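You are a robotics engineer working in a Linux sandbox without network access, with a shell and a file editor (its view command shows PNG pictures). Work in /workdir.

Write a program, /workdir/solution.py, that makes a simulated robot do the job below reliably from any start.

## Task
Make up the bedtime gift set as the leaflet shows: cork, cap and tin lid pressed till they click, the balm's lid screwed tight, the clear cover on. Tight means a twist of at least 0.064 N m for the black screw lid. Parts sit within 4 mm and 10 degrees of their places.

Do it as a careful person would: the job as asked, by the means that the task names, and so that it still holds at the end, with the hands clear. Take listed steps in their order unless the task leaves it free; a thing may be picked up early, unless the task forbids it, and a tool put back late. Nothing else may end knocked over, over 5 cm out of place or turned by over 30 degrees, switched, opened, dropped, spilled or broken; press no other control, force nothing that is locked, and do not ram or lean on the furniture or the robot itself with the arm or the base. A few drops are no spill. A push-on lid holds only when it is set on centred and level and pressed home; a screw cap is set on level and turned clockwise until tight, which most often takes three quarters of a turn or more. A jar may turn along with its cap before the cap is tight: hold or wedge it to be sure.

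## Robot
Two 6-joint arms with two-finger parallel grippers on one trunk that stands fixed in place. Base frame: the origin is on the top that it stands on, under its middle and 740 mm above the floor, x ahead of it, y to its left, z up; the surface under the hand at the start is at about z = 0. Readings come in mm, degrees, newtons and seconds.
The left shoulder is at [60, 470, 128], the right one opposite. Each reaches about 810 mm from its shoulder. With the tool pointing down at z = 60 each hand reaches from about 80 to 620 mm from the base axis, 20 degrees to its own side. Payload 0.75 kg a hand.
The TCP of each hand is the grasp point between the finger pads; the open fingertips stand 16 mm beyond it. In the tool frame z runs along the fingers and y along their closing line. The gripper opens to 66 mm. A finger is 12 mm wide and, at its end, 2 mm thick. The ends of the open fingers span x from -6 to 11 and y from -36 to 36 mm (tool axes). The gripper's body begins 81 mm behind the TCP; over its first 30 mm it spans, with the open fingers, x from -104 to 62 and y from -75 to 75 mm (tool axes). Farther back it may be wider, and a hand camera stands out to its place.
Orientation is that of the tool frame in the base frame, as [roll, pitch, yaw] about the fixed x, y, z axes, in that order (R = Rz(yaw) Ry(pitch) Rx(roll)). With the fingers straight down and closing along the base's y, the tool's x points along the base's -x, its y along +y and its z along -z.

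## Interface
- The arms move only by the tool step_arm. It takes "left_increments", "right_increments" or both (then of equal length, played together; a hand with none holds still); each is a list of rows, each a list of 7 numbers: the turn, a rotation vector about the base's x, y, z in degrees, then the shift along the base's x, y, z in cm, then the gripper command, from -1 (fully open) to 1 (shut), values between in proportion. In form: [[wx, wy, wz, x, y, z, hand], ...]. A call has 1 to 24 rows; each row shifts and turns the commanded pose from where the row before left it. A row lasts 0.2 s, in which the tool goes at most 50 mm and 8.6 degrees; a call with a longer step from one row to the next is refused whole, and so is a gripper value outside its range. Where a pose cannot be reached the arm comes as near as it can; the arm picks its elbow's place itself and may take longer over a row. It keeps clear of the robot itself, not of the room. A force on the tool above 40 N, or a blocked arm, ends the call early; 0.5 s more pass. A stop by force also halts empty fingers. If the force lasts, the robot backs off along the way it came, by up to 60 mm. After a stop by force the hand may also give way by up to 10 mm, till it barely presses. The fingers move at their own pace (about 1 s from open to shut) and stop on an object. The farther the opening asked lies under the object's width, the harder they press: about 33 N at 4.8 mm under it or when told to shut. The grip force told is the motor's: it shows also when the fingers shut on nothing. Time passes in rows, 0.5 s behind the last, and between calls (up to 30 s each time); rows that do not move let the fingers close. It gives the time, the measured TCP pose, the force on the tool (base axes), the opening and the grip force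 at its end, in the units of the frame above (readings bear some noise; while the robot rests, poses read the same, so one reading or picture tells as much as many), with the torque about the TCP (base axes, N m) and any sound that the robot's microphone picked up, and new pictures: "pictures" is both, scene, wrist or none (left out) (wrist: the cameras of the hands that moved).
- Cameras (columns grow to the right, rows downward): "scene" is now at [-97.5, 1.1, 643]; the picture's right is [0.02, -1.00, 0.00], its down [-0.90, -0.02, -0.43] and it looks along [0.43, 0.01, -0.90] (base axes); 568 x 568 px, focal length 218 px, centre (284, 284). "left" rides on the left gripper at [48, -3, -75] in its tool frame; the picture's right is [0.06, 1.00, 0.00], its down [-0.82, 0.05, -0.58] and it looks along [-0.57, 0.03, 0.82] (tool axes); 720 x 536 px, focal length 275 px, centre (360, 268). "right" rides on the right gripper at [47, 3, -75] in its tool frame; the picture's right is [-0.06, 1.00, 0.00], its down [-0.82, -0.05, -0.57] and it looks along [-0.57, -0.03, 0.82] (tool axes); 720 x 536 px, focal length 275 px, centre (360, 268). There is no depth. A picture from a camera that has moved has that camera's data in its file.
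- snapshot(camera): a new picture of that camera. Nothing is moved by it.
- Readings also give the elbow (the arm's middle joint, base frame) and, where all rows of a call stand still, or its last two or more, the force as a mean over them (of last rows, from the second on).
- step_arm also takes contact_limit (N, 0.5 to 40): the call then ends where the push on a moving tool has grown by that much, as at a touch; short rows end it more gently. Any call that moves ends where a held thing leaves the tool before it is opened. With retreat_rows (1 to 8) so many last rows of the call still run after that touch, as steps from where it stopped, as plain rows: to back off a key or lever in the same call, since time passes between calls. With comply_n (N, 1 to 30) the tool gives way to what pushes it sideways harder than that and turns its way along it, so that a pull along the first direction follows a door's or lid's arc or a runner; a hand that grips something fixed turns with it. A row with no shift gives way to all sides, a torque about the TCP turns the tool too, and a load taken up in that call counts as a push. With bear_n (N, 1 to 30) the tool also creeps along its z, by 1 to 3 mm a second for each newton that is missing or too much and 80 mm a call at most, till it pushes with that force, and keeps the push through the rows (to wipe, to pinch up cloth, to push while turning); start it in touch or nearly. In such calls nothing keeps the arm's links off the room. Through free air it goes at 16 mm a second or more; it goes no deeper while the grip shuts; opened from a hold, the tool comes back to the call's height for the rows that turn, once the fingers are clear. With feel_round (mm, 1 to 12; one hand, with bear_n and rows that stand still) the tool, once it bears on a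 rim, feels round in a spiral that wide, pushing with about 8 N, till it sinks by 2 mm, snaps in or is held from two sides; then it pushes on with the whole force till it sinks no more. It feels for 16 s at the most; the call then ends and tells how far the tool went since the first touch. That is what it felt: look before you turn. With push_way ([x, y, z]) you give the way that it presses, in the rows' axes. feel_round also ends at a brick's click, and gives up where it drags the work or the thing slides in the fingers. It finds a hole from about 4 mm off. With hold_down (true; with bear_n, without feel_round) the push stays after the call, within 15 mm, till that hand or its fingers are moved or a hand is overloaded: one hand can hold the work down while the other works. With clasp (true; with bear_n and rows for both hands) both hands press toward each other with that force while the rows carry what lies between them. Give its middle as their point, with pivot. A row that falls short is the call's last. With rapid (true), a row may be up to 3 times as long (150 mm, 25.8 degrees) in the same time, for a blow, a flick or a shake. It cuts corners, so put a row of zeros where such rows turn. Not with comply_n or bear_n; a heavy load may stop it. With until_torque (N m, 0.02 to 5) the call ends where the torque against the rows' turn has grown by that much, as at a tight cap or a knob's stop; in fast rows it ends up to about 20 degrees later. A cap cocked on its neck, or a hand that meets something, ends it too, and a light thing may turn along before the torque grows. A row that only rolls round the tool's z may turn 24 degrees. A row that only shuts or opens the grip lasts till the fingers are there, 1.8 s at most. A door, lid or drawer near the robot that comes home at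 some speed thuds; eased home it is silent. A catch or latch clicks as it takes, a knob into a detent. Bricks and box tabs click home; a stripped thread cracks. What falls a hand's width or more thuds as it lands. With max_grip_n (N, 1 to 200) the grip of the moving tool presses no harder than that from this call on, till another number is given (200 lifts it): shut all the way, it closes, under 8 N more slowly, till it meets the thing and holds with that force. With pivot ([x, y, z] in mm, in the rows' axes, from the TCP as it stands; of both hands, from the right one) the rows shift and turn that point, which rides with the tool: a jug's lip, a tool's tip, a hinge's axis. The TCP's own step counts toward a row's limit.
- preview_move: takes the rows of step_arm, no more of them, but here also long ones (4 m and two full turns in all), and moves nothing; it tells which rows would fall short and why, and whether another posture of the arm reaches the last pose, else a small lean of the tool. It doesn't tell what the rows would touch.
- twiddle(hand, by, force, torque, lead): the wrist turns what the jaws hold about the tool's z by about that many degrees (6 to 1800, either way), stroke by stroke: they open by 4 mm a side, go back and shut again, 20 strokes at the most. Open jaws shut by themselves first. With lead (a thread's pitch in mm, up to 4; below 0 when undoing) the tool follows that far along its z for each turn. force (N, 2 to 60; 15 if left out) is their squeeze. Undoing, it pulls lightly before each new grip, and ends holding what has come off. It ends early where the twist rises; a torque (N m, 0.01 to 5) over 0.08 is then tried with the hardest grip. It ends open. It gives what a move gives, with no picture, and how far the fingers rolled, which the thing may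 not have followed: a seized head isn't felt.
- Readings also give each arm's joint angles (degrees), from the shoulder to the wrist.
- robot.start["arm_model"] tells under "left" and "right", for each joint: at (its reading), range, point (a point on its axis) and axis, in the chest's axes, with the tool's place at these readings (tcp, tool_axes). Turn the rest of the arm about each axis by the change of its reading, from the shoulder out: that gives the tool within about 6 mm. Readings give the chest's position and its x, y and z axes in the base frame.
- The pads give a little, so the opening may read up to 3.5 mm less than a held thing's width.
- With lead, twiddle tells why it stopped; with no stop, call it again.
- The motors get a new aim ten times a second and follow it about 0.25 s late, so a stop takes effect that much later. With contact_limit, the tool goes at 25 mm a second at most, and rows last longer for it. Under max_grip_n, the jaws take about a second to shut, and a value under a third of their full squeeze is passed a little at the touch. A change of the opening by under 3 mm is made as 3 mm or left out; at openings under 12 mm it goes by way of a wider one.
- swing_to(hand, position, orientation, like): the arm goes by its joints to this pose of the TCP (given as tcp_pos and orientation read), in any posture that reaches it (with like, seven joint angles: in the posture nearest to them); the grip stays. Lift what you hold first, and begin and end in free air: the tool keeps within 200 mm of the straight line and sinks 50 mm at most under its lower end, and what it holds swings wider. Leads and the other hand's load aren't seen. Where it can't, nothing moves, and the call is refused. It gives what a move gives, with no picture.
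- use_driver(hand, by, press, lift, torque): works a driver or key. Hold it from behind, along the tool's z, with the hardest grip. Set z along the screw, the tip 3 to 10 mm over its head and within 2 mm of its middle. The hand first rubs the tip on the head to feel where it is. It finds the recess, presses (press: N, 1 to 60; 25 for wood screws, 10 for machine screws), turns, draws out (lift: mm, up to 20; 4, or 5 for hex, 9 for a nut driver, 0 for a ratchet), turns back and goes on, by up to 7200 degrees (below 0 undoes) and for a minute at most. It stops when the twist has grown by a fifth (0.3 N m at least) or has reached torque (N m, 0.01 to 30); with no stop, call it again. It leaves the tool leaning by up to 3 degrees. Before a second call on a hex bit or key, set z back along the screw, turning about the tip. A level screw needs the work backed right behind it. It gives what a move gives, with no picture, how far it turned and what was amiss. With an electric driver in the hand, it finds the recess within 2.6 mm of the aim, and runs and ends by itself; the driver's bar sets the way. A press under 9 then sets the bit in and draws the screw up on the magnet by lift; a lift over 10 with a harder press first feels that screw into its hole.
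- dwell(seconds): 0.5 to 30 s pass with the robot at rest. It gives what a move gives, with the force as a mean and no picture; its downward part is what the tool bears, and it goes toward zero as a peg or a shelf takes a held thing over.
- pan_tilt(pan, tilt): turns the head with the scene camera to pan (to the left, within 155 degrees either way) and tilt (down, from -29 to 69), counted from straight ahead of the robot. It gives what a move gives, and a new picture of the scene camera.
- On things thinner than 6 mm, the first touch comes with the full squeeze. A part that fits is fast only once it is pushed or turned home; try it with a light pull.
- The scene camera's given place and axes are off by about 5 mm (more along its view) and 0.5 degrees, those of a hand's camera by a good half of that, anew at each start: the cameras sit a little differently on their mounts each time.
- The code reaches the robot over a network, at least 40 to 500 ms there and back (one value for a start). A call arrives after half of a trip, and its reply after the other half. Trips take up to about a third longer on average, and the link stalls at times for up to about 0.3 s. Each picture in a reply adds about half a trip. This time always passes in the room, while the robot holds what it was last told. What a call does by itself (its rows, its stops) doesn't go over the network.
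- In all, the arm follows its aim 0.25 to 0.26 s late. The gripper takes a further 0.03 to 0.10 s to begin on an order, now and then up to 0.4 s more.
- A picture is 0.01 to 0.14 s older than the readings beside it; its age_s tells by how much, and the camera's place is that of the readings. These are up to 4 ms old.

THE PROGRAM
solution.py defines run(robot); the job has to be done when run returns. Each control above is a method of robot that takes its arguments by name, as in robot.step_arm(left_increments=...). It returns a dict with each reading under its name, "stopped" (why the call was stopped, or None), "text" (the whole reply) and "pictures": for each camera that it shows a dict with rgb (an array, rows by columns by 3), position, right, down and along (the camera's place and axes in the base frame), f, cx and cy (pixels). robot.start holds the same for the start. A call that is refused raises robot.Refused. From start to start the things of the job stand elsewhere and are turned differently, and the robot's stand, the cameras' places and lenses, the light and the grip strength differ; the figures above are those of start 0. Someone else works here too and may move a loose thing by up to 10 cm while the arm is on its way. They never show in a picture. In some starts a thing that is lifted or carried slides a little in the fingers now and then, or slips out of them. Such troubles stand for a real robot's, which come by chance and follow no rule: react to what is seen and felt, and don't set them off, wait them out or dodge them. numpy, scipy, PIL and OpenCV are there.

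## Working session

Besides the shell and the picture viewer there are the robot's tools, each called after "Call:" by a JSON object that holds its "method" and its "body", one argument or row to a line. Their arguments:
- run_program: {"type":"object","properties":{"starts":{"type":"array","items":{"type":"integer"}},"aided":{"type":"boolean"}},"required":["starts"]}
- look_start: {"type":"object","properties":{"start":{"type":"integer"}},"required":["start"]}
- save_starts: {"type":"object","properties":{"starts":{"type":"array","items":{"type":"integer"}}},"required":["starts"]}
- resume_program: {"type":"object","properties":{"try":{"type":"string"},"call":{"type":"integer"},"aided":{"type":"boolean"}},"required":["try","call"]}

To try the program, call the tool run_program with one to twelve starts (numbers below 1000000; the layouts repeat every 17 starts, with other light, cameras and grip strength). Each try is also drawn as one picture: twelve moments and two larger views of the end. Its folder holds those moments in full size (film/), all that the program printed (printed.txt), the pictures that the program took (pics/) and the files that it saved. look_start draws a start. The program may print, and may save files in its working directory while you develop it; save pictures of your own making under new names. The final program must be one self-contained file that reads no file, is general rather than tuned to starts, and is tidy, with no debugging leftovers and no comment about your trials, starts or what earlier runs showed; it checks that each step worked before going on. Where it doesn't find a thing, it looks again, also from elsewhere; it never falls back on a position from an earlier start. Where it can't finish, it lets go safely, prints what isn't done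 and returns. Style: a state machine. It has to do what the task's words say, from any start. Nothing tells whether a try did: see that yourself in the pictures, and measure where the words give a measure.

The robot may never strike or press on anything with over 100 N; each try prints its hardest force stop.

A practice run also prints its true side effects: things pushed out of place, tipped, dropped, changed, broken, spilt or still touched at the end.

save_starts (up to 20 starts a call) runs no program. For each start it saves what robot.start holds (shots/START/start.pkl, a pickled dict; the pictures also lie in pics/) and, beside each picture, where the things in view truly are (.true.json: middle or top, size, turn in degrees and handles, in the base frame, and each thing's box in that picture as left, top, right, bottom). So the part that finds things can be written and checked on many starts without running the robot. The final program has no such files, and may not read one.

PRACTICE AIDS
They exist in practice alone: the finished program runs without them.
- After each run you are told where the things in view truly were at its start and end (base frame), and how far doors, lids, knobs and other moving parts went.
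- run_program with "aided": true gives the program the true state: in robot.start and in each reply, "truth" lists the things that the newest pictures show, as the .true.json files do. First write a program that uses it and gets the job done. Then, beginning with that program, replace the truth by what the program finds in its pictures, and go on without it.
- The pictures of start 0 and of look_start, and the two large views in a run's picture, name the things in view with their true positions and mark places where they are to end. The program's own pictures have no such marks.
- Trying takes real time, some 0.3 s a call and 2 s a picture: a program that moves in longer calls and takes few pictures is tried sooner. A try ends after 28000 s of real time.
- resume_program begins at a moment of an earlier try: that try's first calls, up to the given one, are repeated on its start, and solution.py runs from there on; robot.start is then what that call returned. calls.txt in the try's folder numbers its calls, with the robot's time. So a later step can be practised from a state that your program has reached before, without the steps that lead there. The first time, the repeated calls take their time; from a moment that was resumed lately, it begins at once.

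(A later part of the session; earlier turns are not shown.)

```bash
cd /workdir; sed -n 1,200p solution.py
```

```text
"""Makes up the bedtime gift set.

Every thing is known by its shape. The shapes' outlines are matched to the edges in the cameras'
pictures, and one Kalman filter estimates the things' poses along with the errors of the arms and of
the cameras. The state machine Job takes the leaflet's steps in their order:

    survey -> choose -> approach -> grasp -> carry -> insert -> release -> inspect -> choose ... finish

A push-on lid goes from inspect to press. The screw lid goes from insert to screw, and by way of
regrip back to screw till it is tight. A part that has fallen over goes from grasp to stand_up. A state
that fails its check leads to recover.

Lengths are in mm. Poses are 4 x 4 matrices; a small move is a shift and a rotation vector.
"""
from contextlib import suppress
from functools import lru_cache

import cv2
import numpy as np
from scipy.spatial import ConvexHull
from scipy.spatial.transform import Rotation


# ---------------------------------------------------------------- geometry

def rot(w):
    """Rotation matrix of a rotation vector (radians)."""
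    return cv2.Rodrigues(np.asarray(w, float))[0]


def rotvec(R):
    return Rotation.from_matrix(R).as_rotvec()


def skew(v):
    return np.array([[0, -v[2], v[1]], [v[2], 0, -v[0]], [-v[1], v[0], 0]])


def frame(R=None, p=(0, 0, 0)):
    T = np.eye(4)
    if R is not None:
        T[:3, :3] = R
    T[:3, 3] = p
    return T


def inv(T):
    return frame(T[:3, :3].T, -T[:3, :3].T @ T[:3, 3])


def shift(x, y, z):
    return frame(None, (x, y, z))


def turn(axis, degrees):
    return frame(rot(np.eye(3)["xyz".index(axis)] * np.radians(degrees)))


def apply(T, points):
    return np.asarray(points, float) @ T[:3, :3].T + T[:3, 3]


def nudge(T, d):
    """T shifted by d[:3] and turned by d[3:] about its own origin, in the outer axes."""
    return frame(rot(d[3:]) @ T[:3, :3], T[:3, 3] + d[:3])


def gap(A, B):
    """The nudge that takes B to A."""
    return np.r_[A[:3, 3] - B[:3, 3], rotvec(A[:3, :3] @ B[:3, :3].T)]


def moved(T, d):
    """T shifted by d[:3] and turned by d[3:], in its own axes."""
    return T @ frame(rot(d[3:]), d[:3])


def motion(A, B):
    """The move that takes B to A."""
    return gap(inv(B) @ A, np.eye(4))


def adjoint(T):
    """Takes a small move in the axes of T to the same move in the outer axes."""
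    A = np.zeros((6, 6))
    A[:3, :3] = A[3:, 3:] = T[:3, :3]
    A[:3, 3:] = skew(T[:3, 3]) @ T[:3, :3]
    return A


def doubt(mm, degrees):
    """The covariance of a pose, from its spread along and about the three axes."""
    return np.diag(np.r_[np.ones(3) * mm, np.ones(3) * np.radians(degrees)] ** 2 + 1e-12)


def yaw_of(T):
    return np.degrees(np.arctan2(T[1, 0], T[0, 0]))


def upright(x, y, z, yaw=0.0):
    return shift(x, y, z) @ turn("z", yaw)


def wrap(degrees, period=360.0):
    return (degrees + period / 2) % period - period / 2


def norm(v):
    return float(np.linalg.norm(v))


DOWN = frame(np.diag([-1.0, 1.0, -1.0]))


# ---------------------------------------------------------------- shapes

class Solid:
    """A convex body. Its outline counts as a line only if it is given a colour."""

    def __init__(self, corners, colour=None):
        self.corners = np.asarray(corners, float)
        self.colour = colour
        hull = ConvexHull(self.corners)
        self.faces = hull.equations
        self.planes = np.unique(np.round(self.faces, 4), axis=0)
        edges = [(*np.delete(face, k), i, j)
                 for i, face in enumerate(hull.simplices) for k, j in enumerate(hull.neighbors[i])
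                 if i < j and self.faces[i, :3] @ self.faces[j, :3] < 0.99999]
        self.edges = np.array(edges)
        self.middle = (self.corners.min(0) + self.corners.max(0)) / 2
        self.radius = np.linalg.norm(self.corners - self.middle, axis=1).max()

    def outline(self, eye):
        """The segments of its silhouette as seen from eye."""
        front = self.faces[:, :3] @ eye + self.faces[:, 3] > 0
        rim = self.edges[front[self.edges[:, 2]] != front[self.edges[:, 3]]]
        return self.corners[rim[:, :2]]

    def crosses(self, eye, points, grow, beyond=1.0):
        """Which rays from eye to the points (prolonged by the factor beyond) meet it."""
        rays = points - eye
        to_middle = self.middle - eye
        miss = np.linalg.norm(np.cross(rays, to_middle), axis=1) / np.linalg.norm(rays, axis=1)
        near = miss < self.radius + abs(grow)
        start = self.planes[:, :3] @ eye + self.planes[:, 3] - grow
        slope = rays[near] @ self.planes[:, :3].T
        at = -start / np.where(np.abs(slope) < 1e-9, 1e-9, slope)
        enter = np.where(slope < 0, at, 0).max(1, initial=0)
        leave = np.where(slope >= 0, at, beyond).min(1, initial=beyond)
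        near[near] = enter < leave
        return near


class Shape:
    """Convex solids, whose outlines show in a picture, and marks: other lines that show."""

    def __init__(self, solids, marks=(), period=0, bulk=None, lying=None):
        self.solids = solids
        self.lying = lying  # for a thing on its side: the pose of its upright shape
        self.bulk = bulk or solids  # what the hands have to keep clear of
        self.marks = np.vstack(marks) if marks else np.zeros((0, 2, 3))
        self.period = period  # the least turn that leaves it the same; 0 for a round thing
        self.corners = np.vstack([s.corners for s in self.bulk])
        self.height = self.corners[:, 2].max()
        self.radius = np.linalg.norm(self.corners[:, :2], axis=1).max()

    def core(self):
        """Points well inside the first solid, however the shape is turned."""
        low, high = self.solids[0].corners.min(0), self.solids[0].corners.max(0)
        width = (high - low)[:2].min()
        return np.vstack([circle(r * width, low[2] + z * (high - low)[2], n=7)
                          for r, z in ((0.36, 0.2), (0.18, 0.55), (0.36, 0.9))])

    def mapped(self, T):
        return Shape([Solid(apply(T, s.corners), s.colour) for s in self.solids],
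                     [apply(T, self.marks)], self.period)

    def fallen(self):
        """The shapes that it has when it lies on a side, with its top toward x."""
        for yaw in (0, 90) if self.period == 180 else (0,):
            pose = turn("y", 90) @ turn("z", yaw)
            pose = shift(-self.height / 2, 0, -apply(pose, self.corners)[:, 2].min()) @ pose
            shape = self.mapped(pose)
            yield Shape(shape.solids, [shape.marks], 360, lying=pose)

    def squashed(self, axes, scale, shear=0.0):
        """The shape, narrowed and sheared along the y of these axes."""
        return self.mapped(axes @ frame([[1, 0, 0], [shear, scale, 0], [0, 0, 1]]) @ inv(axes))

    def hides(self, eye, points, grow):
        return np.any([s.crosses(eye, points, grow) for s in self.solids], axis=0)

    def edges(self, eye, step):
        """Points, step radians apart, on the lines seen from eye, and the lines' ways there."""
        points, ways = spread(self.marks, eye, step)
        found = [(points, ways, ~self.hides(eye, points, -0.2))]
        for solid in (s for s in self.solids if s.colour):
            points, ways = spread(solid.outline(eye), eye, step)
            seen = np.ones(len(points), bool)
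            for other in self.solids:
```

```bash
cd /workdir; sed -n '/^class Job/,$p' solution.py | head -420
```

```text
class Job:
    """A state machine: each state does one thing, checks it, and names the next state."""

    def __init__(self, robot):
        self.robot = robot
        self.world = World(robot)
        self.to_do = list(FITS)
        self.arm = self.world.arms["left"]
        self.part = self.fit = self.plan = self.home = None
        self.shunned, self.troubles, self.fast = [], 0, False
        self.turned, self.twists = 0, [0.05, 0.05]

    def run(self):
        state = "survey"
        while state:
            try:
                state = getattr(self, state)()
            except (Trouble, self.robot.Refused, np.linalg.LinAlgError) as trouble:
                print(f"{state}: {trouble}")
                self.troubles += 1
                state = self.after_trouble()
        print("Not done: " + ", ".join(self.to_do) if self.to_do else "The gift set is made up.")

    def after_trouble(self):
        if self.troubles < ATTEMPTS:
            return "recover"
        return "finish" if self.troubles < ATTEMPTS + 5 else None

    # ------------------------------------------------------------ states

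    def survey(self):
        """Finds the boards, the box and every part, and with them the errors of the arms."""
        world = self.world
        for arm in world.arms.values():
            world.fit(arm.view(), arm.fingers, least=0.7)
        self.glance(self.robot.start, "box", *BOARDS)
        for arm in world.arms.values():
            world.scan(arm.view(), seek=False)
        for arm in world.arms.values():
            self.park(arm)
        for tilt in (60, 45):
            if not world.parts["leaflet"].trust:
                self.glance(self.robot.pan_tilt(pan=0, tilt=tilt), "leaflet", "box", *BOARDS)
        box = world.parts["box"]
        for board in [world.parts[name] for name in reversed(BOARDS) if world.parts[name].trust]:
            arm = self.nearest_idle(board.pose()[:2, 3])
            for spot in around(board, 55):
                self.look_over(arm, spot, 300)
            self.find(box)
            self.look_over(arm, box.pose()[:2, 3], 170)
        for name in FITS:
            self.find(world.parts[name])
        return "choose"

    def choose(self):
        """Takes up the leaflet's next step."""
        if not self.to_do:
            return "finish"
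        self.part, self.fit = self.world.parts[self.to_do[0]], FITS[self.to_do[0]]
        self.plan, self.shunned, self.troubles, self.fast, self.turned = None, [], 0, False, 0
        return "approach"

    def approach(self):
        """Hovers over the part, and makes sure that it and its neighbours are where they were."""
        world, part = self.world, self.part
        for _ in range(4):
            self.find(world.parts["box"])
            self.find(part)
            self.plan = self.choose_grip()
            arm = self.arm = self.plan.arm
            self.take_turn(arm)
            arm.opening = self.plan.opening
            expected, stance = part.pose(), part.shape
            self.travel(arm, raised(expected @ self.plan.hold, self.clearing() + 20))
            there = part in world.scan(arm.view()) and part.shape is stance
            strayed = motion(part.pose(), expected)
            free = world.terrain(part).room(apply(part.pose() @ self.plan.hold, hand_points(arm.opening)))
            if there and free and norm(strayed[:3]) < 15 and norm(strayed[3:]) < 0.2:
                return "grasp"
        raise Trouble(f"the {part.name} is not where it seems to be")

    def grasp(self):
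        """Shuts the fingers on the part, lifts it a little and sees how it is held."""
        world, arm, part, fit, plan = self.world, self.arm, self.part, self.fit, self.plan
        self.reach_round()
        self.home, middle = part.pose(), shift(*plan.point)
        planned = inv(plan.hold) @ middle
        astray = gap(inv(arm.pose()) @ self.home @ middle, planned) * (1, 0, 1, 0, 1, 0)
        arm.set_fingers(0, fit.force)
        if not self.gripping():
            raise Trouble(f"the fingers have missed the {part.name}")
        world.belief.put(part, arm.hand, nudge(planned, astray) @ inv(middle), doubt(0, 0))
        world.belief.loosen(part, self.in_fingers(0.9, 2.5 if self.large() else 0.4))
        arm.load, arm.sounds, self.turned = part, "", 0
        arm.go(raised(arm.pose(), 25), 8, look=True)
        self.check_load(arm.view())
        if norm(motion(part.value @ middle, planned)[:3]) > 9 and self.troubles < 3:
            print(f"The {part.name} has slid in the fingers; it is taken anew.")
            self.troubles += 1
            self.put_back()
            return "approach"
        return "carry" if plan.spot is None else "stand_up"

    def stand_up(self):
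        """Sets a part that had fallen over on its foot, or lays it ready for that."""
        part = self.part
        if self.plan.stood:
            self.world.belief.put(part, self.arm.hand, part.value @ part.shape.lying, doubt(1, 1))
            part.shape = part.looks = SHAPES[part.name]
        self.home = self.plan.spot
        self.put_back()
        return "approach"

    def carry(self):
        """Brings the part over its place, and makes sure that the box is where it was."""
        arm, box = self.arm, self.world.parts["box"]
        for _ in range(3):
            self.find(box)
            self.take_turn(arm)
            self.travel(arm, within_reach(arm, self.hand_for(self.fit.entry + 32)))
            view = arm.view()
            self.check_load(view)
            if self.check_host(view, on_plane(5, 2.5)):
                return "insert"
            box.trust = 0.0
        raise Trouble("the box is not where it seems to be")

    def insert(self):
        """Lowers the part into its place; where it catches, lifts it and aims anew."""
        arm, entry = self.arm, self.fit.entry
        for _ in range(5):
            self.line_up()
            self.lower(2 if self.fit.closure else entry - 3)
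            for beyond in () if self.fit.closure else (3, 8):
                height = self.height()
                if 1.2 < height < entry - 3:
                    heights = np.linspace(height, -beyond, 2 + int(height / 2.5))[1:]
                    arm.follow([self.hand_for(h) for h in heights], look=True, free=False)
            view = arm.view()
            self.check_load(view)
            self.check_host(view, on_plane(2, 1))
            if self.seated(6):
                return "screw" if self.fit.closure == "screw" else "release"
        raise Trouble(f"the {self.part.name} does not go into its place")

    def screw(self):
        """Turns the lid clockwise till the twist has risen or the wrist can turn no farther."""
        arm, stiff = self.arm, 0
        while not self.fast and arm.rolled() < 155:
            step = min(4 if stiff else 8 if self.turned >= THREAD else 24, 160 - arm.rolled())
            arm.roll(step)
            if not self.gripping():
                raise Trouble("the fingers have lost the screw lid")
            self.turned += step
            self.twists.append(arm.twist())
            friction = np.median(self.twists)
            stiff = stiff + 1 if arm.twist() > friction + TIGHT / 2 else 0
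            if arm.twist() > friction + TIGHT:
                arm.play([], 3)
                self.fast = arm.twist() > friction + 0.75 * TIGHT
            if stiff == 6:  # the box may be turning along
                arm.sink(self.part.pose()[:3, 3], 14)
        if self.fast and self.turned < 120:
            arm.roll(-self.turned - 15)
            self.fast, self.turned = False, 0
            raise Trouble("the screw lid is cocked on its neck")
        arm.bear(arm.q, self.part.pose()[:3, 3], 0)
        return "release"

    def regrip(self):
        """Takes hold of the screw lid anew, with the wrist turned back."""
        arm, part, plan = self.arm, self.part, self.plan
        if self.turned > 900:
            self.troubles = ATTEMPTS
            raise Trouble("the screw lid does not get tight")
        back = yaw_of(arm.pose()) + arm.rolled() + 110 - yaw_of(part.pose() @ plan.hold)
        plan.hold, arm.opening = turn("z", back) @ plan.hold, plan.opening
        self.travel(arm, raised(part.pose() @ plan.hold, 28))
        view = arm.view()
        self.check_host(view, on_plane(3, 1.5))
        self.world.fit(view, part)
        self.reach_round()
        arm.set_fingers(0)
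        if not self.gripping() or arm.width > plan.width + 0.5:
            raise Trouble("the fingers have missed the screw lid")
        arm.sink(part.pose()[:3, 3], 4)
        return "screw"

    def release(self):
        """Opens the fingers, with the part in its place."""
        self.let_go()
        self.suppose_seated()
        jolt = on_plane(3, 2.5) if self.large() else on_plane(1, 0.5)
        self.world.belief.loosen(self.world.parts["box"], jolt)
        return "inspect"

    def inspect(self):
        """Makes sure that the part sits in its place; if it seems not to, looks from other sides too."""
        world, arm, part, box = self.world, self.arm, self.part, self.world.parts["box"]
        if self.fit.closure == "press":
            self.fast = "snap" in arm.sounds
        for aside in (0, 40, -40):
            self.find(box)
            self.take_turn(arm)
            self.suppose_seated()
            x, y, top = apply(part.pose(), (0, 0, part.shape.height))
            over = within_reach(arm, raised(part.pose() @ self.plan.hold, self.clearing()))
            self.travel(arm, overlook(arm, (x, y + aside), top + 55) if aside else over)
            view = arm.view()
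            box.trust *= self.check_host(view, on_plane(3, 1.5), least=0.35 if part.name == "cover" else 0.5)
            there = box.trust and world.fit(view, part, doubt((3, 3, 9), (6, 7, 3 * bool(part.shape.period))))
            if there and self.seated():
                if self.fit.closure and not self.fast:
                    return "press" if self.fit.closure == "press" else "regrip"
                self.to_do.pop(0)
                return "choose"
        world.belief.hand_over(part, None)
        part.trust *= bool(there)
        raise Trouble(f"the {part.name} does not sit in its place")

    def press(self):
        """Presses a lid home with the ends of the shut fingers."""
        world, arm, part = self.world, self.arm, self.part
        facing = frame(arm.pose()[:3, :3]) @ shift(*-np.array(TIP))

        def top():
            return apply(part.pose(), (0, 0, part.shape.height))

        def over():
            return apply(arm.pose(), TIP) - top()

        arm.set_fingers(0)
        arm.go(shift(*top() + (0, 0, 7)) @ facing, 8, shake=3)
        for _ in range(4):
            error = gap(shift(*top() + (0, 0, 5)) @ facing, arm.pose())
            if norm(error[:2]) < 1.5:
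                break
            arm.correct(error)
        for _ in range(3):
            if arm.lag(top()) < 2.5:
                arm.sink(top(), max(0, over()[2]) + 3)
        touching = arm.q
        with suppress(Trouble):  # a stop by force ends the push
            for force in (3, 5.5, 8, 10, 12, 14, 16, 19):
                if "snap" not in arm.sounds:
                    touching = touching - 0.7 * arm.turns_for(np.r_[over()[:2], 0, 0, 0, 0])
                    arm.bear(touching, top(), force)
        arm.bear(touching, top(), 0)
        world.belief.loosen(part, doubt((0.5, 0.5, 2), (1, 1, 0)))
        world.belief.loosen(world.parts["box"], on_plane(1, 0.5))
        arm.go(raised(arm.pose(), 15), 8)
        arm.opening = self.plan.opening
        if "snap" not in arm.sounds:
            raise Trouble(f"the {part.name} has not clicked")
        return "inspect"

    def recover(self):
        """Goes on from whatever a failed step has left in the hand."""
        world, arm, part = self.world, self.arm, self.part
        if not part:
            return "survey"
        arm.play([], 1)
        if arm.load and self.turned:
            return "release"
        if arm.load and not self.gripping():
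            if norm(self.offset()[:2]) < 25:
                return "release"
            world.stand(part, upright(*part.pose()[:2, 3], 0))
            part.trust, part.looks, arm.load = 0.0, part.shape, None
        if arm.load and self.troubles % 2 and self.plan.spot is None:
            return "carry"
        self.free_hand()
        if part.parent:
            return "inspect"
        self.shunned += [self.plan] if self.plan else []
        return "approach"

    def finish(self):
        """Takes the empty hands clear of the work."""
        self.free_hand()
        for arm in self.world.arms.values():
            self.park(arm)
        return None

    # ------------------------------------------------------------ looking

    def glance(self, reply, *names):
        """Seeks large things in a picture of the scene camera."""
        world = self.world
        view = world.scene(reply)
        for part in [world.parts[name] for name in names if not world.parts[name].trust]:
            world.search(view, [part])
            if part.trust:
                world.belief.loosen(part, on_plane(3, 1.5))
                part.trust = FOUND

    def nearest_idle(self, spot):
        idle = [arm for arm in self.world.arms.values() if not arm.load]
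        return min(idle, key=lambda arm: norm(arm.chain.shoulder[:2] - spot))

    def look_over(self, arm, spot, height):
        self.take_turn(arm)
        arm.opening = WIDEST
        self.travel(arm, overlook(arm, spot, height))
        view = arm.view()
        self.world.fit(view, arm.fingers, least=0.7)
        self.world.scan(view)

    def find(self, part):
        """Looks from ever farther afield until the part shows."""
        last = around(part, 0) + around(part, 70) if part.value is not None else []
        places = [spot for other in self.world.present() if other.name in FLATS for spot in around(other, 80)]
        table = [np.array((x, y)) for y in (450, 150, -150, -450) for x in (200, 400)]
        for looks, spot in enumerate(last + last + places + table):
            if part.trust:
                return
            if last and looks == len(last):
                part.may_have_fallen()
            self.look_over(self.nearest_idle(spot), spot, 240)
        if not part.trust:
            self.troubles += 3
            raise Trouble(f"the {part.name} is not to be seen")

    def check_host(self, view, wider, least=0.45):
        """Updates the box and what bears the part in it; tells whether the box is there."""
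        world, host = self.world, self.world.parts[self.fit.host]
        there = world.fit(view, world.parts["box"], wider, least=least, slack=0.3 if host.parent else 0.1)
        foam = world.parts["foam"]
        if foam.parent and foam is not self.part:
            world.belief.loosen(foam, on_plane(0.3, 0.15))
            there = world.fit(view, foam, least=0.6) or there
        if host.name not in FLATS:
            world.belief.loosen(host, on_plane(0.3, 0.15 * bool(host.shape.period)))
            world.fit(view, host)
        return there is not False

    def check_load(self, view):
        """Updates where the part sits in the fingers."""
        world, part = self.world, self.part
        if not self.gripping():
            raise Trouble(f"the {part.name} has slipped out")
        if self.fit.soft:
            if self.large():
                world.belief.loosen(part, self.in_fingers(2.5, 4))
            across = shift(*self.fit.point) @ turn("z", 0 if self.large() else yaw_of(self.plan.hold))
            world.fit_squash(view, part, across, self.arm.width / self.plan.width)
        world.belief.loosen(part, self.in_fingers(0.15, 0.2 if self.large() else 0.03))
        world.fit(view, part, self.in_fingers(3.5, 4 if self.large() else 0), self.in_fingers(7, 14))

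    # ------------------------------------------------------------ moving

    def travel(self, arm, goal, look=True):
        arm.follow(route(self.world, arm, goal), look)
        if arm.adrift:
            arm.anchor()

    def parking(self, arm):
        x, y, _ = arm.chain.shoulder
        return overlook(arm, (x + 270, y - 70 * np.sign(y)), 260)

    def park(self, arm):
        if norm(arm.pose()[:3, 3] - self.parking(arm)[:3, 3]) > 40 or arm.adrift:
            self.travel(arm, self.parking(arm), look=False)

    def take_turn(self, arm):
        """Gets the other arm out of this one's way."""
        for other in self.world.arms.values():
            if other is not arm:
                self.park(other)

    def choose_grip(self):
        where = self.part.pose()[:3, 3]
        planner = plan_transfer if self.part.shape.lying is None else plan_righting
        for arm in sorted(self.world.arms.values(), key=lambda a: norm(a.chain.shoulder - where)):
            plan = planner(self.world, arm, self.part, self.shunned)
            if plan:
                return plan
        self.look_over(self.nearest_idle(where[:2]), where[:2], 170)
        raise Trouble(f"no grip on the {self.part.name} leaves room for the hand")

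    def reach_round(self):
        """Lowers the open fingers round the part."""
        arm, part, hold = self.arm, self.part, self.plan.hold
        arm.go(raised(part.pose() @ hold, 0.5), 12, look=True)
        if self.world.fit(arm.view(), part, on_plane(3, 3), least=0.36) is False:
            part.trust *= bool(part.parent)
            raise Trouble(f"the {part.name} is not between the fingers")
        for left in range(4, -1, -1):
            error = gap(part.pose() @ hold, arm.pose())
            miss = norm(error[:3] * (1, 1, 1 if self.fit.closure else 0.5))
            if miss < 1.7 or not left:
                break
            if miss > 9 or (left < 3 and miss > 4):
                raise Trouble(f"the fingers do not get round the {part.name}")
            arm.correct(0.75 * error)

    def line_up(self):
        """Brings the part just over its place, so that the shoulder's arc leads into it."""
        arm, part, entry = self.arm, self.part, self.fit.entry
        watched = self.large() and not self.fit.soft
        allowed = 2.2 if len(self.fit.way) > 1 else 0.85
        if self.height() > entry + 20:
            arm.go(self.hand_for(entry + 14), 7)
        elif self.height() < entry + 8:
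            arm.go(raised(arm.pose(), entry + 12 - self.height()), 7)
        arm.go(self.hand_for(entry + 4.5), 4, look=True, shake=self.shake())
        for attempt in range(7):
            if attempt < 2 or watched:
                view = arm.view()
                self.check_load(view)
                self.check_host(view, on_plane(2, 1))
            error, point = gap(self.target(entry), part.pose()), part.pose()[:3, 3]
            over, arc = -error[2], arm.rates(point)[:3, SHOULDER]
            error[:2] += over * arc[:2] / arc[2]
            error[5] *= bool(part.shape.period)
            astray = norm(error[:2]) + abs(error[5]) * part.shape.radius * 0.7
            if not 1.0 < over < 9 or astray > 3.3 + allowed:
                arm.go(self.hand_for(entry + 11), 4)
                arm.go(self.hand_for(entry + 4.5), 4, look=attempt < 1 or watched, shake=self.shake())
            elif astray > allowed:
```

```bash
cd /workdir; for s in 43 52 64; do echo "== $s"; ls runs/021_start$s/pics | grep png | sed 's/.png//' | tr '\n' ' '; echo; done; cat dev/mont.py; cat runs/021_start52/pics/358_left.json; grep -n "HOLES" solution.py | head; sed -n '/^HOLES/,/^$/p' solution.py
```

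```text
== 43
000_left 000_right 000_scene 006_scene 007_right 008_right 010_right 014_left 015_left 017_left 018_left 020_left 023_left 024_left 027_left 030_left 032_left 036_left 039_right 040_right 043_right 044_right 047_right 051_right 053_right 055_right 056_right 059_right 060_right 063_right 064_right 066_right 070_right 071_right 073_right 076_right 077_right 080_right 081_right 083_right 086_right 087_right 088_right 092_right 093_right 095_right 097_right 099_right 101_right 114_right 115_right 116_right 123_right 124_right 126_right 129_right 132_right 143_right 144_right 145_right 148_right 149_right 152_right 153_right 155_right 157_right 166_right 167_right 169_right 172_right 173_right 175_right 176_right 182_right 184_right 185_right 186_right 189_right 190_right 192_right 193_right 195_right 197_right 199_right 200_right 204_right 205_right 207_right 212_right 223_right 224_right 226_right 245_right 246_right 247_right 264_right 265_right 266_right 268_right 269_right 272_right 273_right 278_right 280_right 281_right 282_right 288_right 289_right 291_right 292_right 296_right 298_right 301_left 302_left 304_left 307_left 309_left 310_left 311_left 314_left 316_left 318_left 319_left 320_left 321_left 322_left 323_left 324_left 325_left 328_left 330_left 
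== 52
000_left 000_right 000_scene 006_scene 007_right 008_right 010_right 014_left 015_left 017_left 019_left 020_left 023_left 024_left 027_left 029_left 032_left 035_left 037_right 039_right 045_right 046_right 049_right 050_right 052_right 055_right 056_right 058_right 060_right 061_right 064_right 065_right 068_right 071_right 072_right 073_right 076_right 077_right 079_right 080_right 083_right 085_right 086_right 088_right 090_right 091_right 094_right 096_right 098_right 108_right 109_right 111_right 113_right 114_right 116_right 118_right 122_right 125_right 135_right 136_right 137_right 142_right 143_right 145_right 147_right 149_right 151_right 163_right 164_right 165_right 171_right 172_right 174_right 175_right 180_right 182_right 183_right 184_right 186_right 187_right 190_right 191_right 195_right 197_right 198_right 200_right 206_right 207_right 209_right 212_right 224_right 225_right 227_right 232_right 233_right 234_right 239_right 240_right 241_right 260_right 262_right 263_right 268_right 269_right 270_right 290_right 291_right 292_right 295_right 296_right 298_right 300_right 302_right 305_right 306_right 307_right 309_right 310_right 312_right 316_right 318_right 320_left 321_left 323_left 324_left 327_left 330_left 331_left 332_left 334_left 337_left 339_left 340_left 341_left 344_left 345_left 347_left 348_left 349_left 350_left 351_left 352_left 353_left 354_left 356_left 358_left 
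== 64
000_left 000_right 000_scene 006_scene 007_right 008_right 010_right 014_left 015_left 017_left 019_left 020_left 023_left 025_left 028_left 031_left 034_left 037_left 040_right 042_right 045_right 048_right 050_right 051_right 055_right 059_right 060_right 062_right 064_right 066_right 068_right 070_right 073_right 076_right 077_right 078_right 082_right 083_right 087_right 089_right 090_right 092_right 094_right 095_right 098_right 100_right 102_right 105_right 106_right 111_right 112_right 114_right 115_right 119_right 122_right 132_right 133_right 135_right 138_right 139_right 141_right 144_right 146_right 155_right 157_right 158_right 160_right 163_right 165_right 167_right 170_right 179_right 180_right 182_right 184_right 185_right 187_right 189_right 192_right 193_right 194_right 195_right 197_right 198_right 201_right 202_right 204_right 206_right 207_right 208_right 212_right 213_right 215_right 216_right 222_right 233_right 234_right 236_right 259_right 260_right 261_right 275_right 276_right 277_right 279_right 280_right 283_right 284_right 286_right 288_right 289_right 290_right 293_right 294_right 297_right 298_right 302_right 304_right 306_left 307_left 312_left 313_left 315_left 316_left 317_left 318_left 320_left 322_left 
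import sys,numpy as np
from PIL import Image,ImageDraw
# usage: mont.py out cols crop(l,t,r,b|-) scale gamma files...
out,cols,crop,sc,gam=sys.argv[1:6]; cols=int(cols); sc=float(sc); gam=float(gam)
ims=[]
for f in sys.argv[6:]:
    im=Image.open(f).convert('RGB')
    if crop!='-': im=im.crop(tuple(map(int,crop.split(','))))
    im=im.resize((int(im.width*sc),int(im.height*sc)),Image.LANCZOS)
    if gam!=1: im=Image.fromarray((255*(np.array(im)/255.)**gam).astype(np.uint8))
    ImageDraw.Draw(im).text((3,3),f.split('/')[-1],fill=(0,255,255))
    ims.append(im)
w=max(i.width for i in ims);h=max(i.height for i in ims)
W=Image.new('RGB',(w*cols,h*((len(ims)+cols-1)//cols)))
for i,im in enumerate(ims): W.paste(im,((i%cols)*w,(i//cols)*h))
W.save(out)
{"position": [309.4, 82.2, 243.9], "right": [0.9764, -0.2144, -0.0274], "down": [-0.149, -0.7592, 0.6337], "along": [-0.1567, -0.6146, -0.7731], "f": 274.6, "cx": 360.0, "cy": 268.0, "age_s": 0.041}457:HOLES = {"salts jar": (31, 66), "mist bottle": (34, 2), "candle tin": (30, -63),
472:        + [loop(circle(r, FOAM_TOP, *HOLES[name])) for name, r in (
475:        + [loop(oblong(37.5, 37.5, FOAM_TOP, *HOLES["balm jar"])),
476:           loop(oblong(41.5, 29.5, FOAM_TOP, *HOLES["tea caddy"]))], period=360),
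1179:            for hole in apply(self.parts["foam"].pose(), np.array([(*hole, 0) for hole in HOLES.values()])):
1282:    return Fit("foam", (*HOLES[name], 0), FOAM_TOP, (0, 0, height), widths)
HOLES = {"salts jar": (31, 66), "mist bottle": (34, 2), "candle tin": (30, -63),
         "purple roll-on": (-37, 76), "green roll-on": (-37, 33),
         "balm jar": (-35, -19), "tea caddy": (-35, -73)}
```

```bash
cd /workdir; R=runs/021_start52/pics; python3 dev/mont.py tmp/a52.png 4 - 0.45 1 $R/{320,323,324,327,330,331,334,337,339,340,341,358}_left.png; R=runs/021_start43/pics; python3 dev/mont.py tmp/a43.png 4 - 0.45 1 $R/{301,302,304,307,309,310,311,330}_left.png; R=runs/021_start64/pics; python3 dev/mont.py tmp/a64.png 5 - 0.4 1 $R/{042,045,048,050,051,055,059,060,062,064,066,068,070,073,076}_right.png
```

```text
(no output)
```

View /workdir/tmp/a52.png

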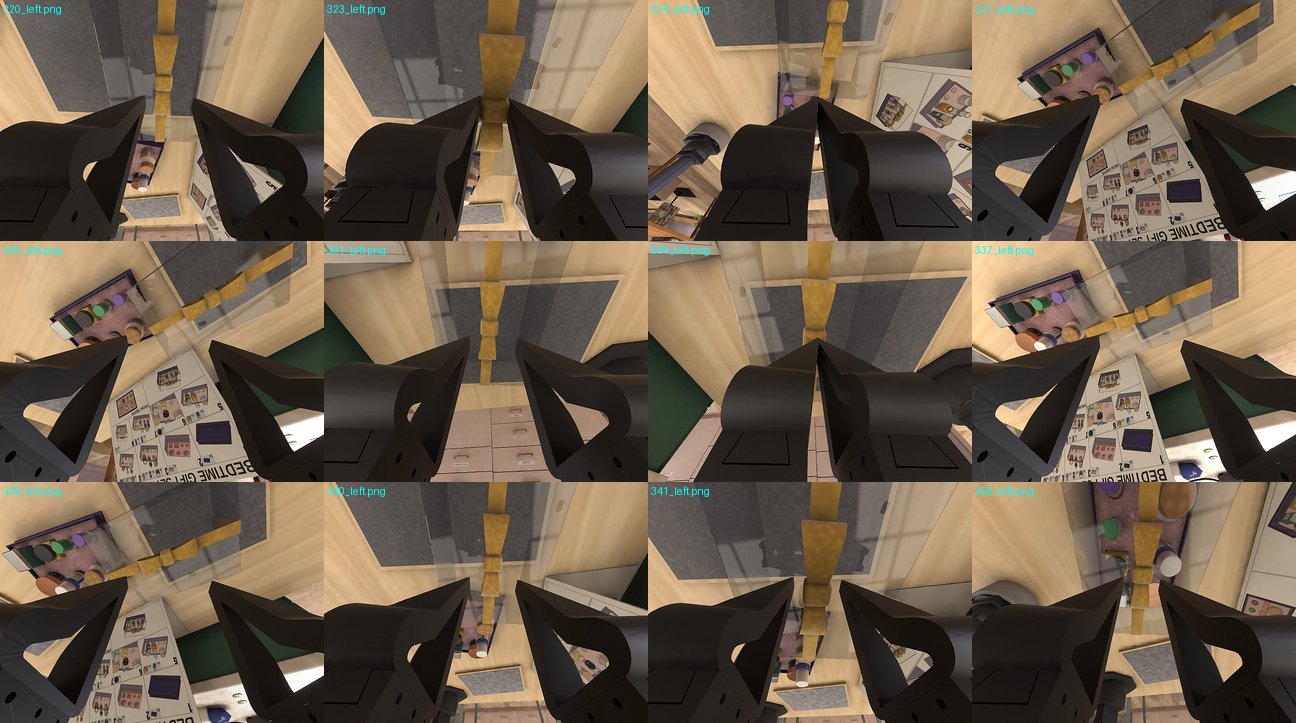

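View /workdir/tmp/a43.png

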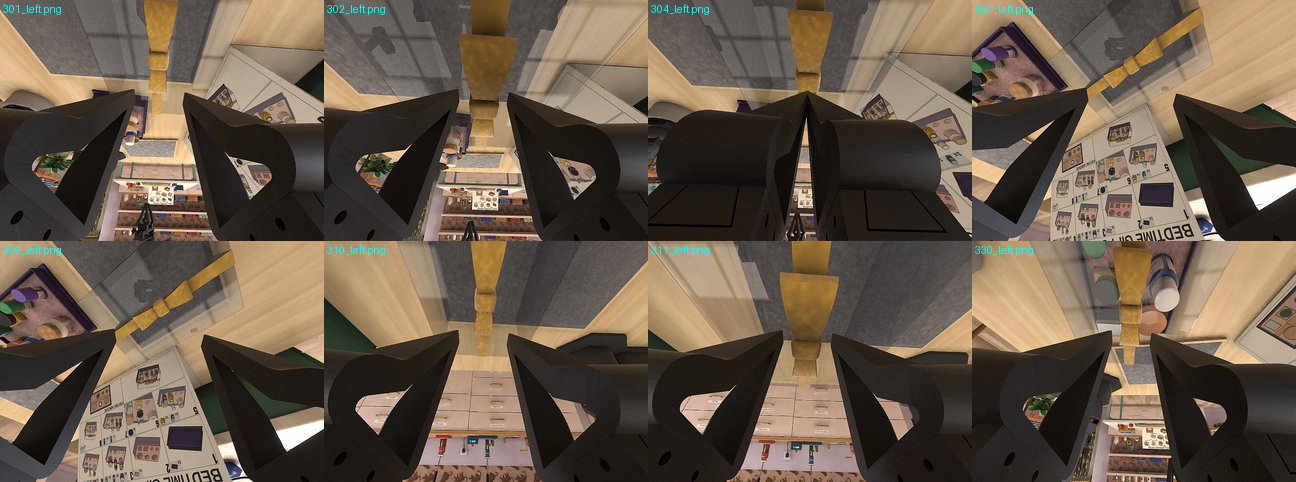

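View /workdir/tmp/a64.png

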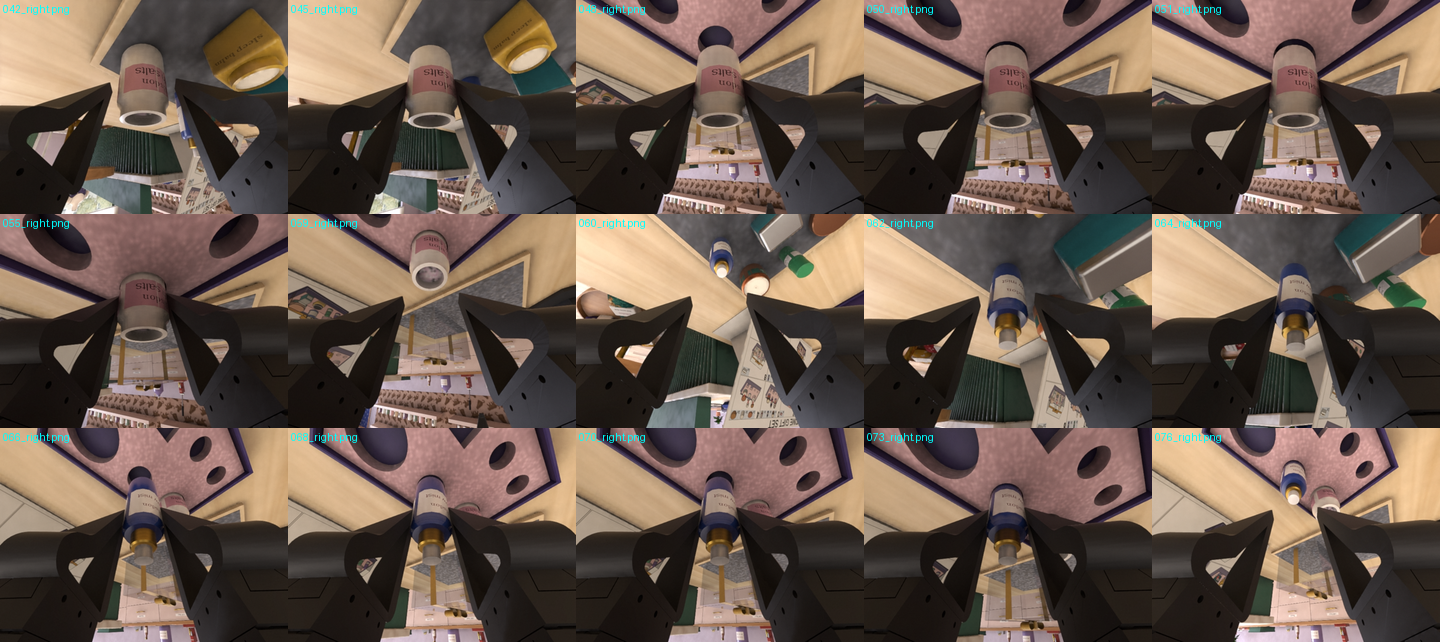

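```bash
cd /workdir; R=runs/021_start64/pics; python3 dev/mont.py tmp/a64.png 5 - 0.4 1 $R/{077,078,082,083,087,089,090,092,094,095,098,100,102,105,106}_right.png; ls runs/021_start64/ runs/021_start64/film; ls runs/*.* 2>/dev/null | head
```

```text
runs/021_start64/:
calls.txt
film
film.png
pics
printed.txt
solution.py

runs/021_start64/film:
00_0s.png
01_43s.png
02_94s.png
03_123s.png
04_156s.png
05_196s.png
06_280s.png
07_349s.png
08_435s.png
09_545s.png
10_744s.png
11_827s.png
```

View /workdir/tmp/a64.png

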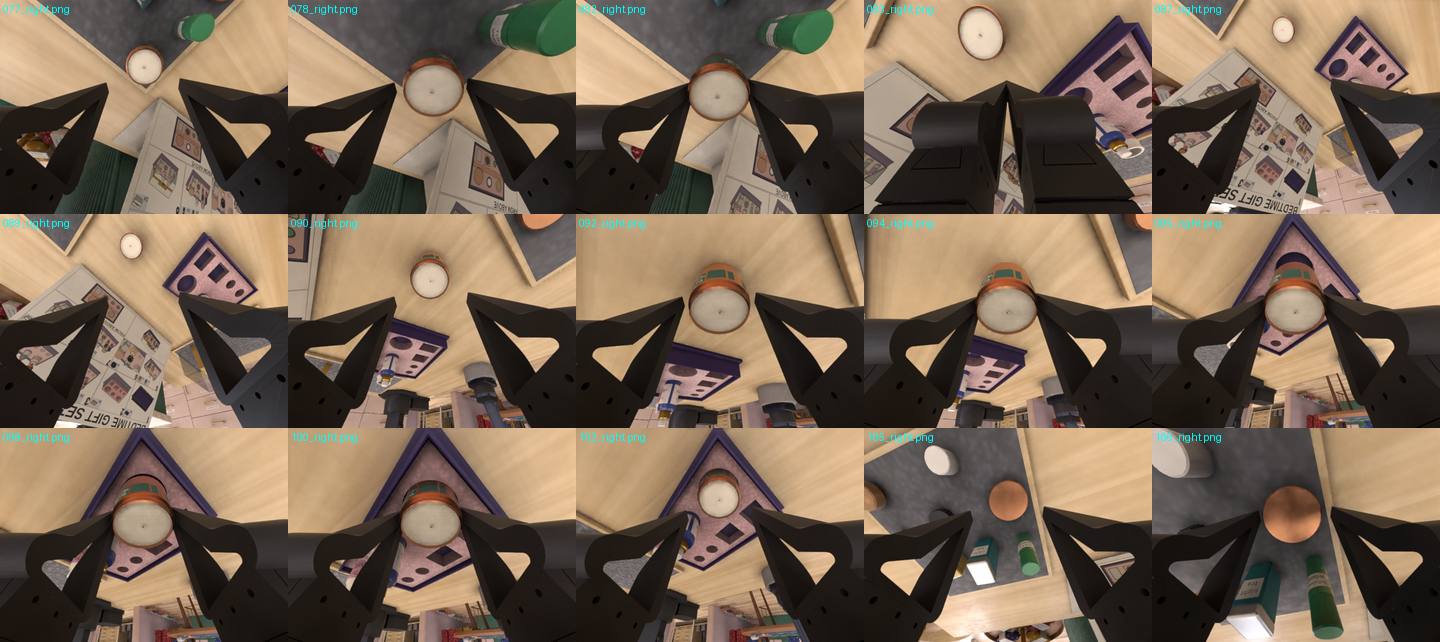

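```bash
cd /workdir; md5sum solution.py
```

```text
c89f75b279fc69cd28d20aa3c0f604f1  solution.py
```

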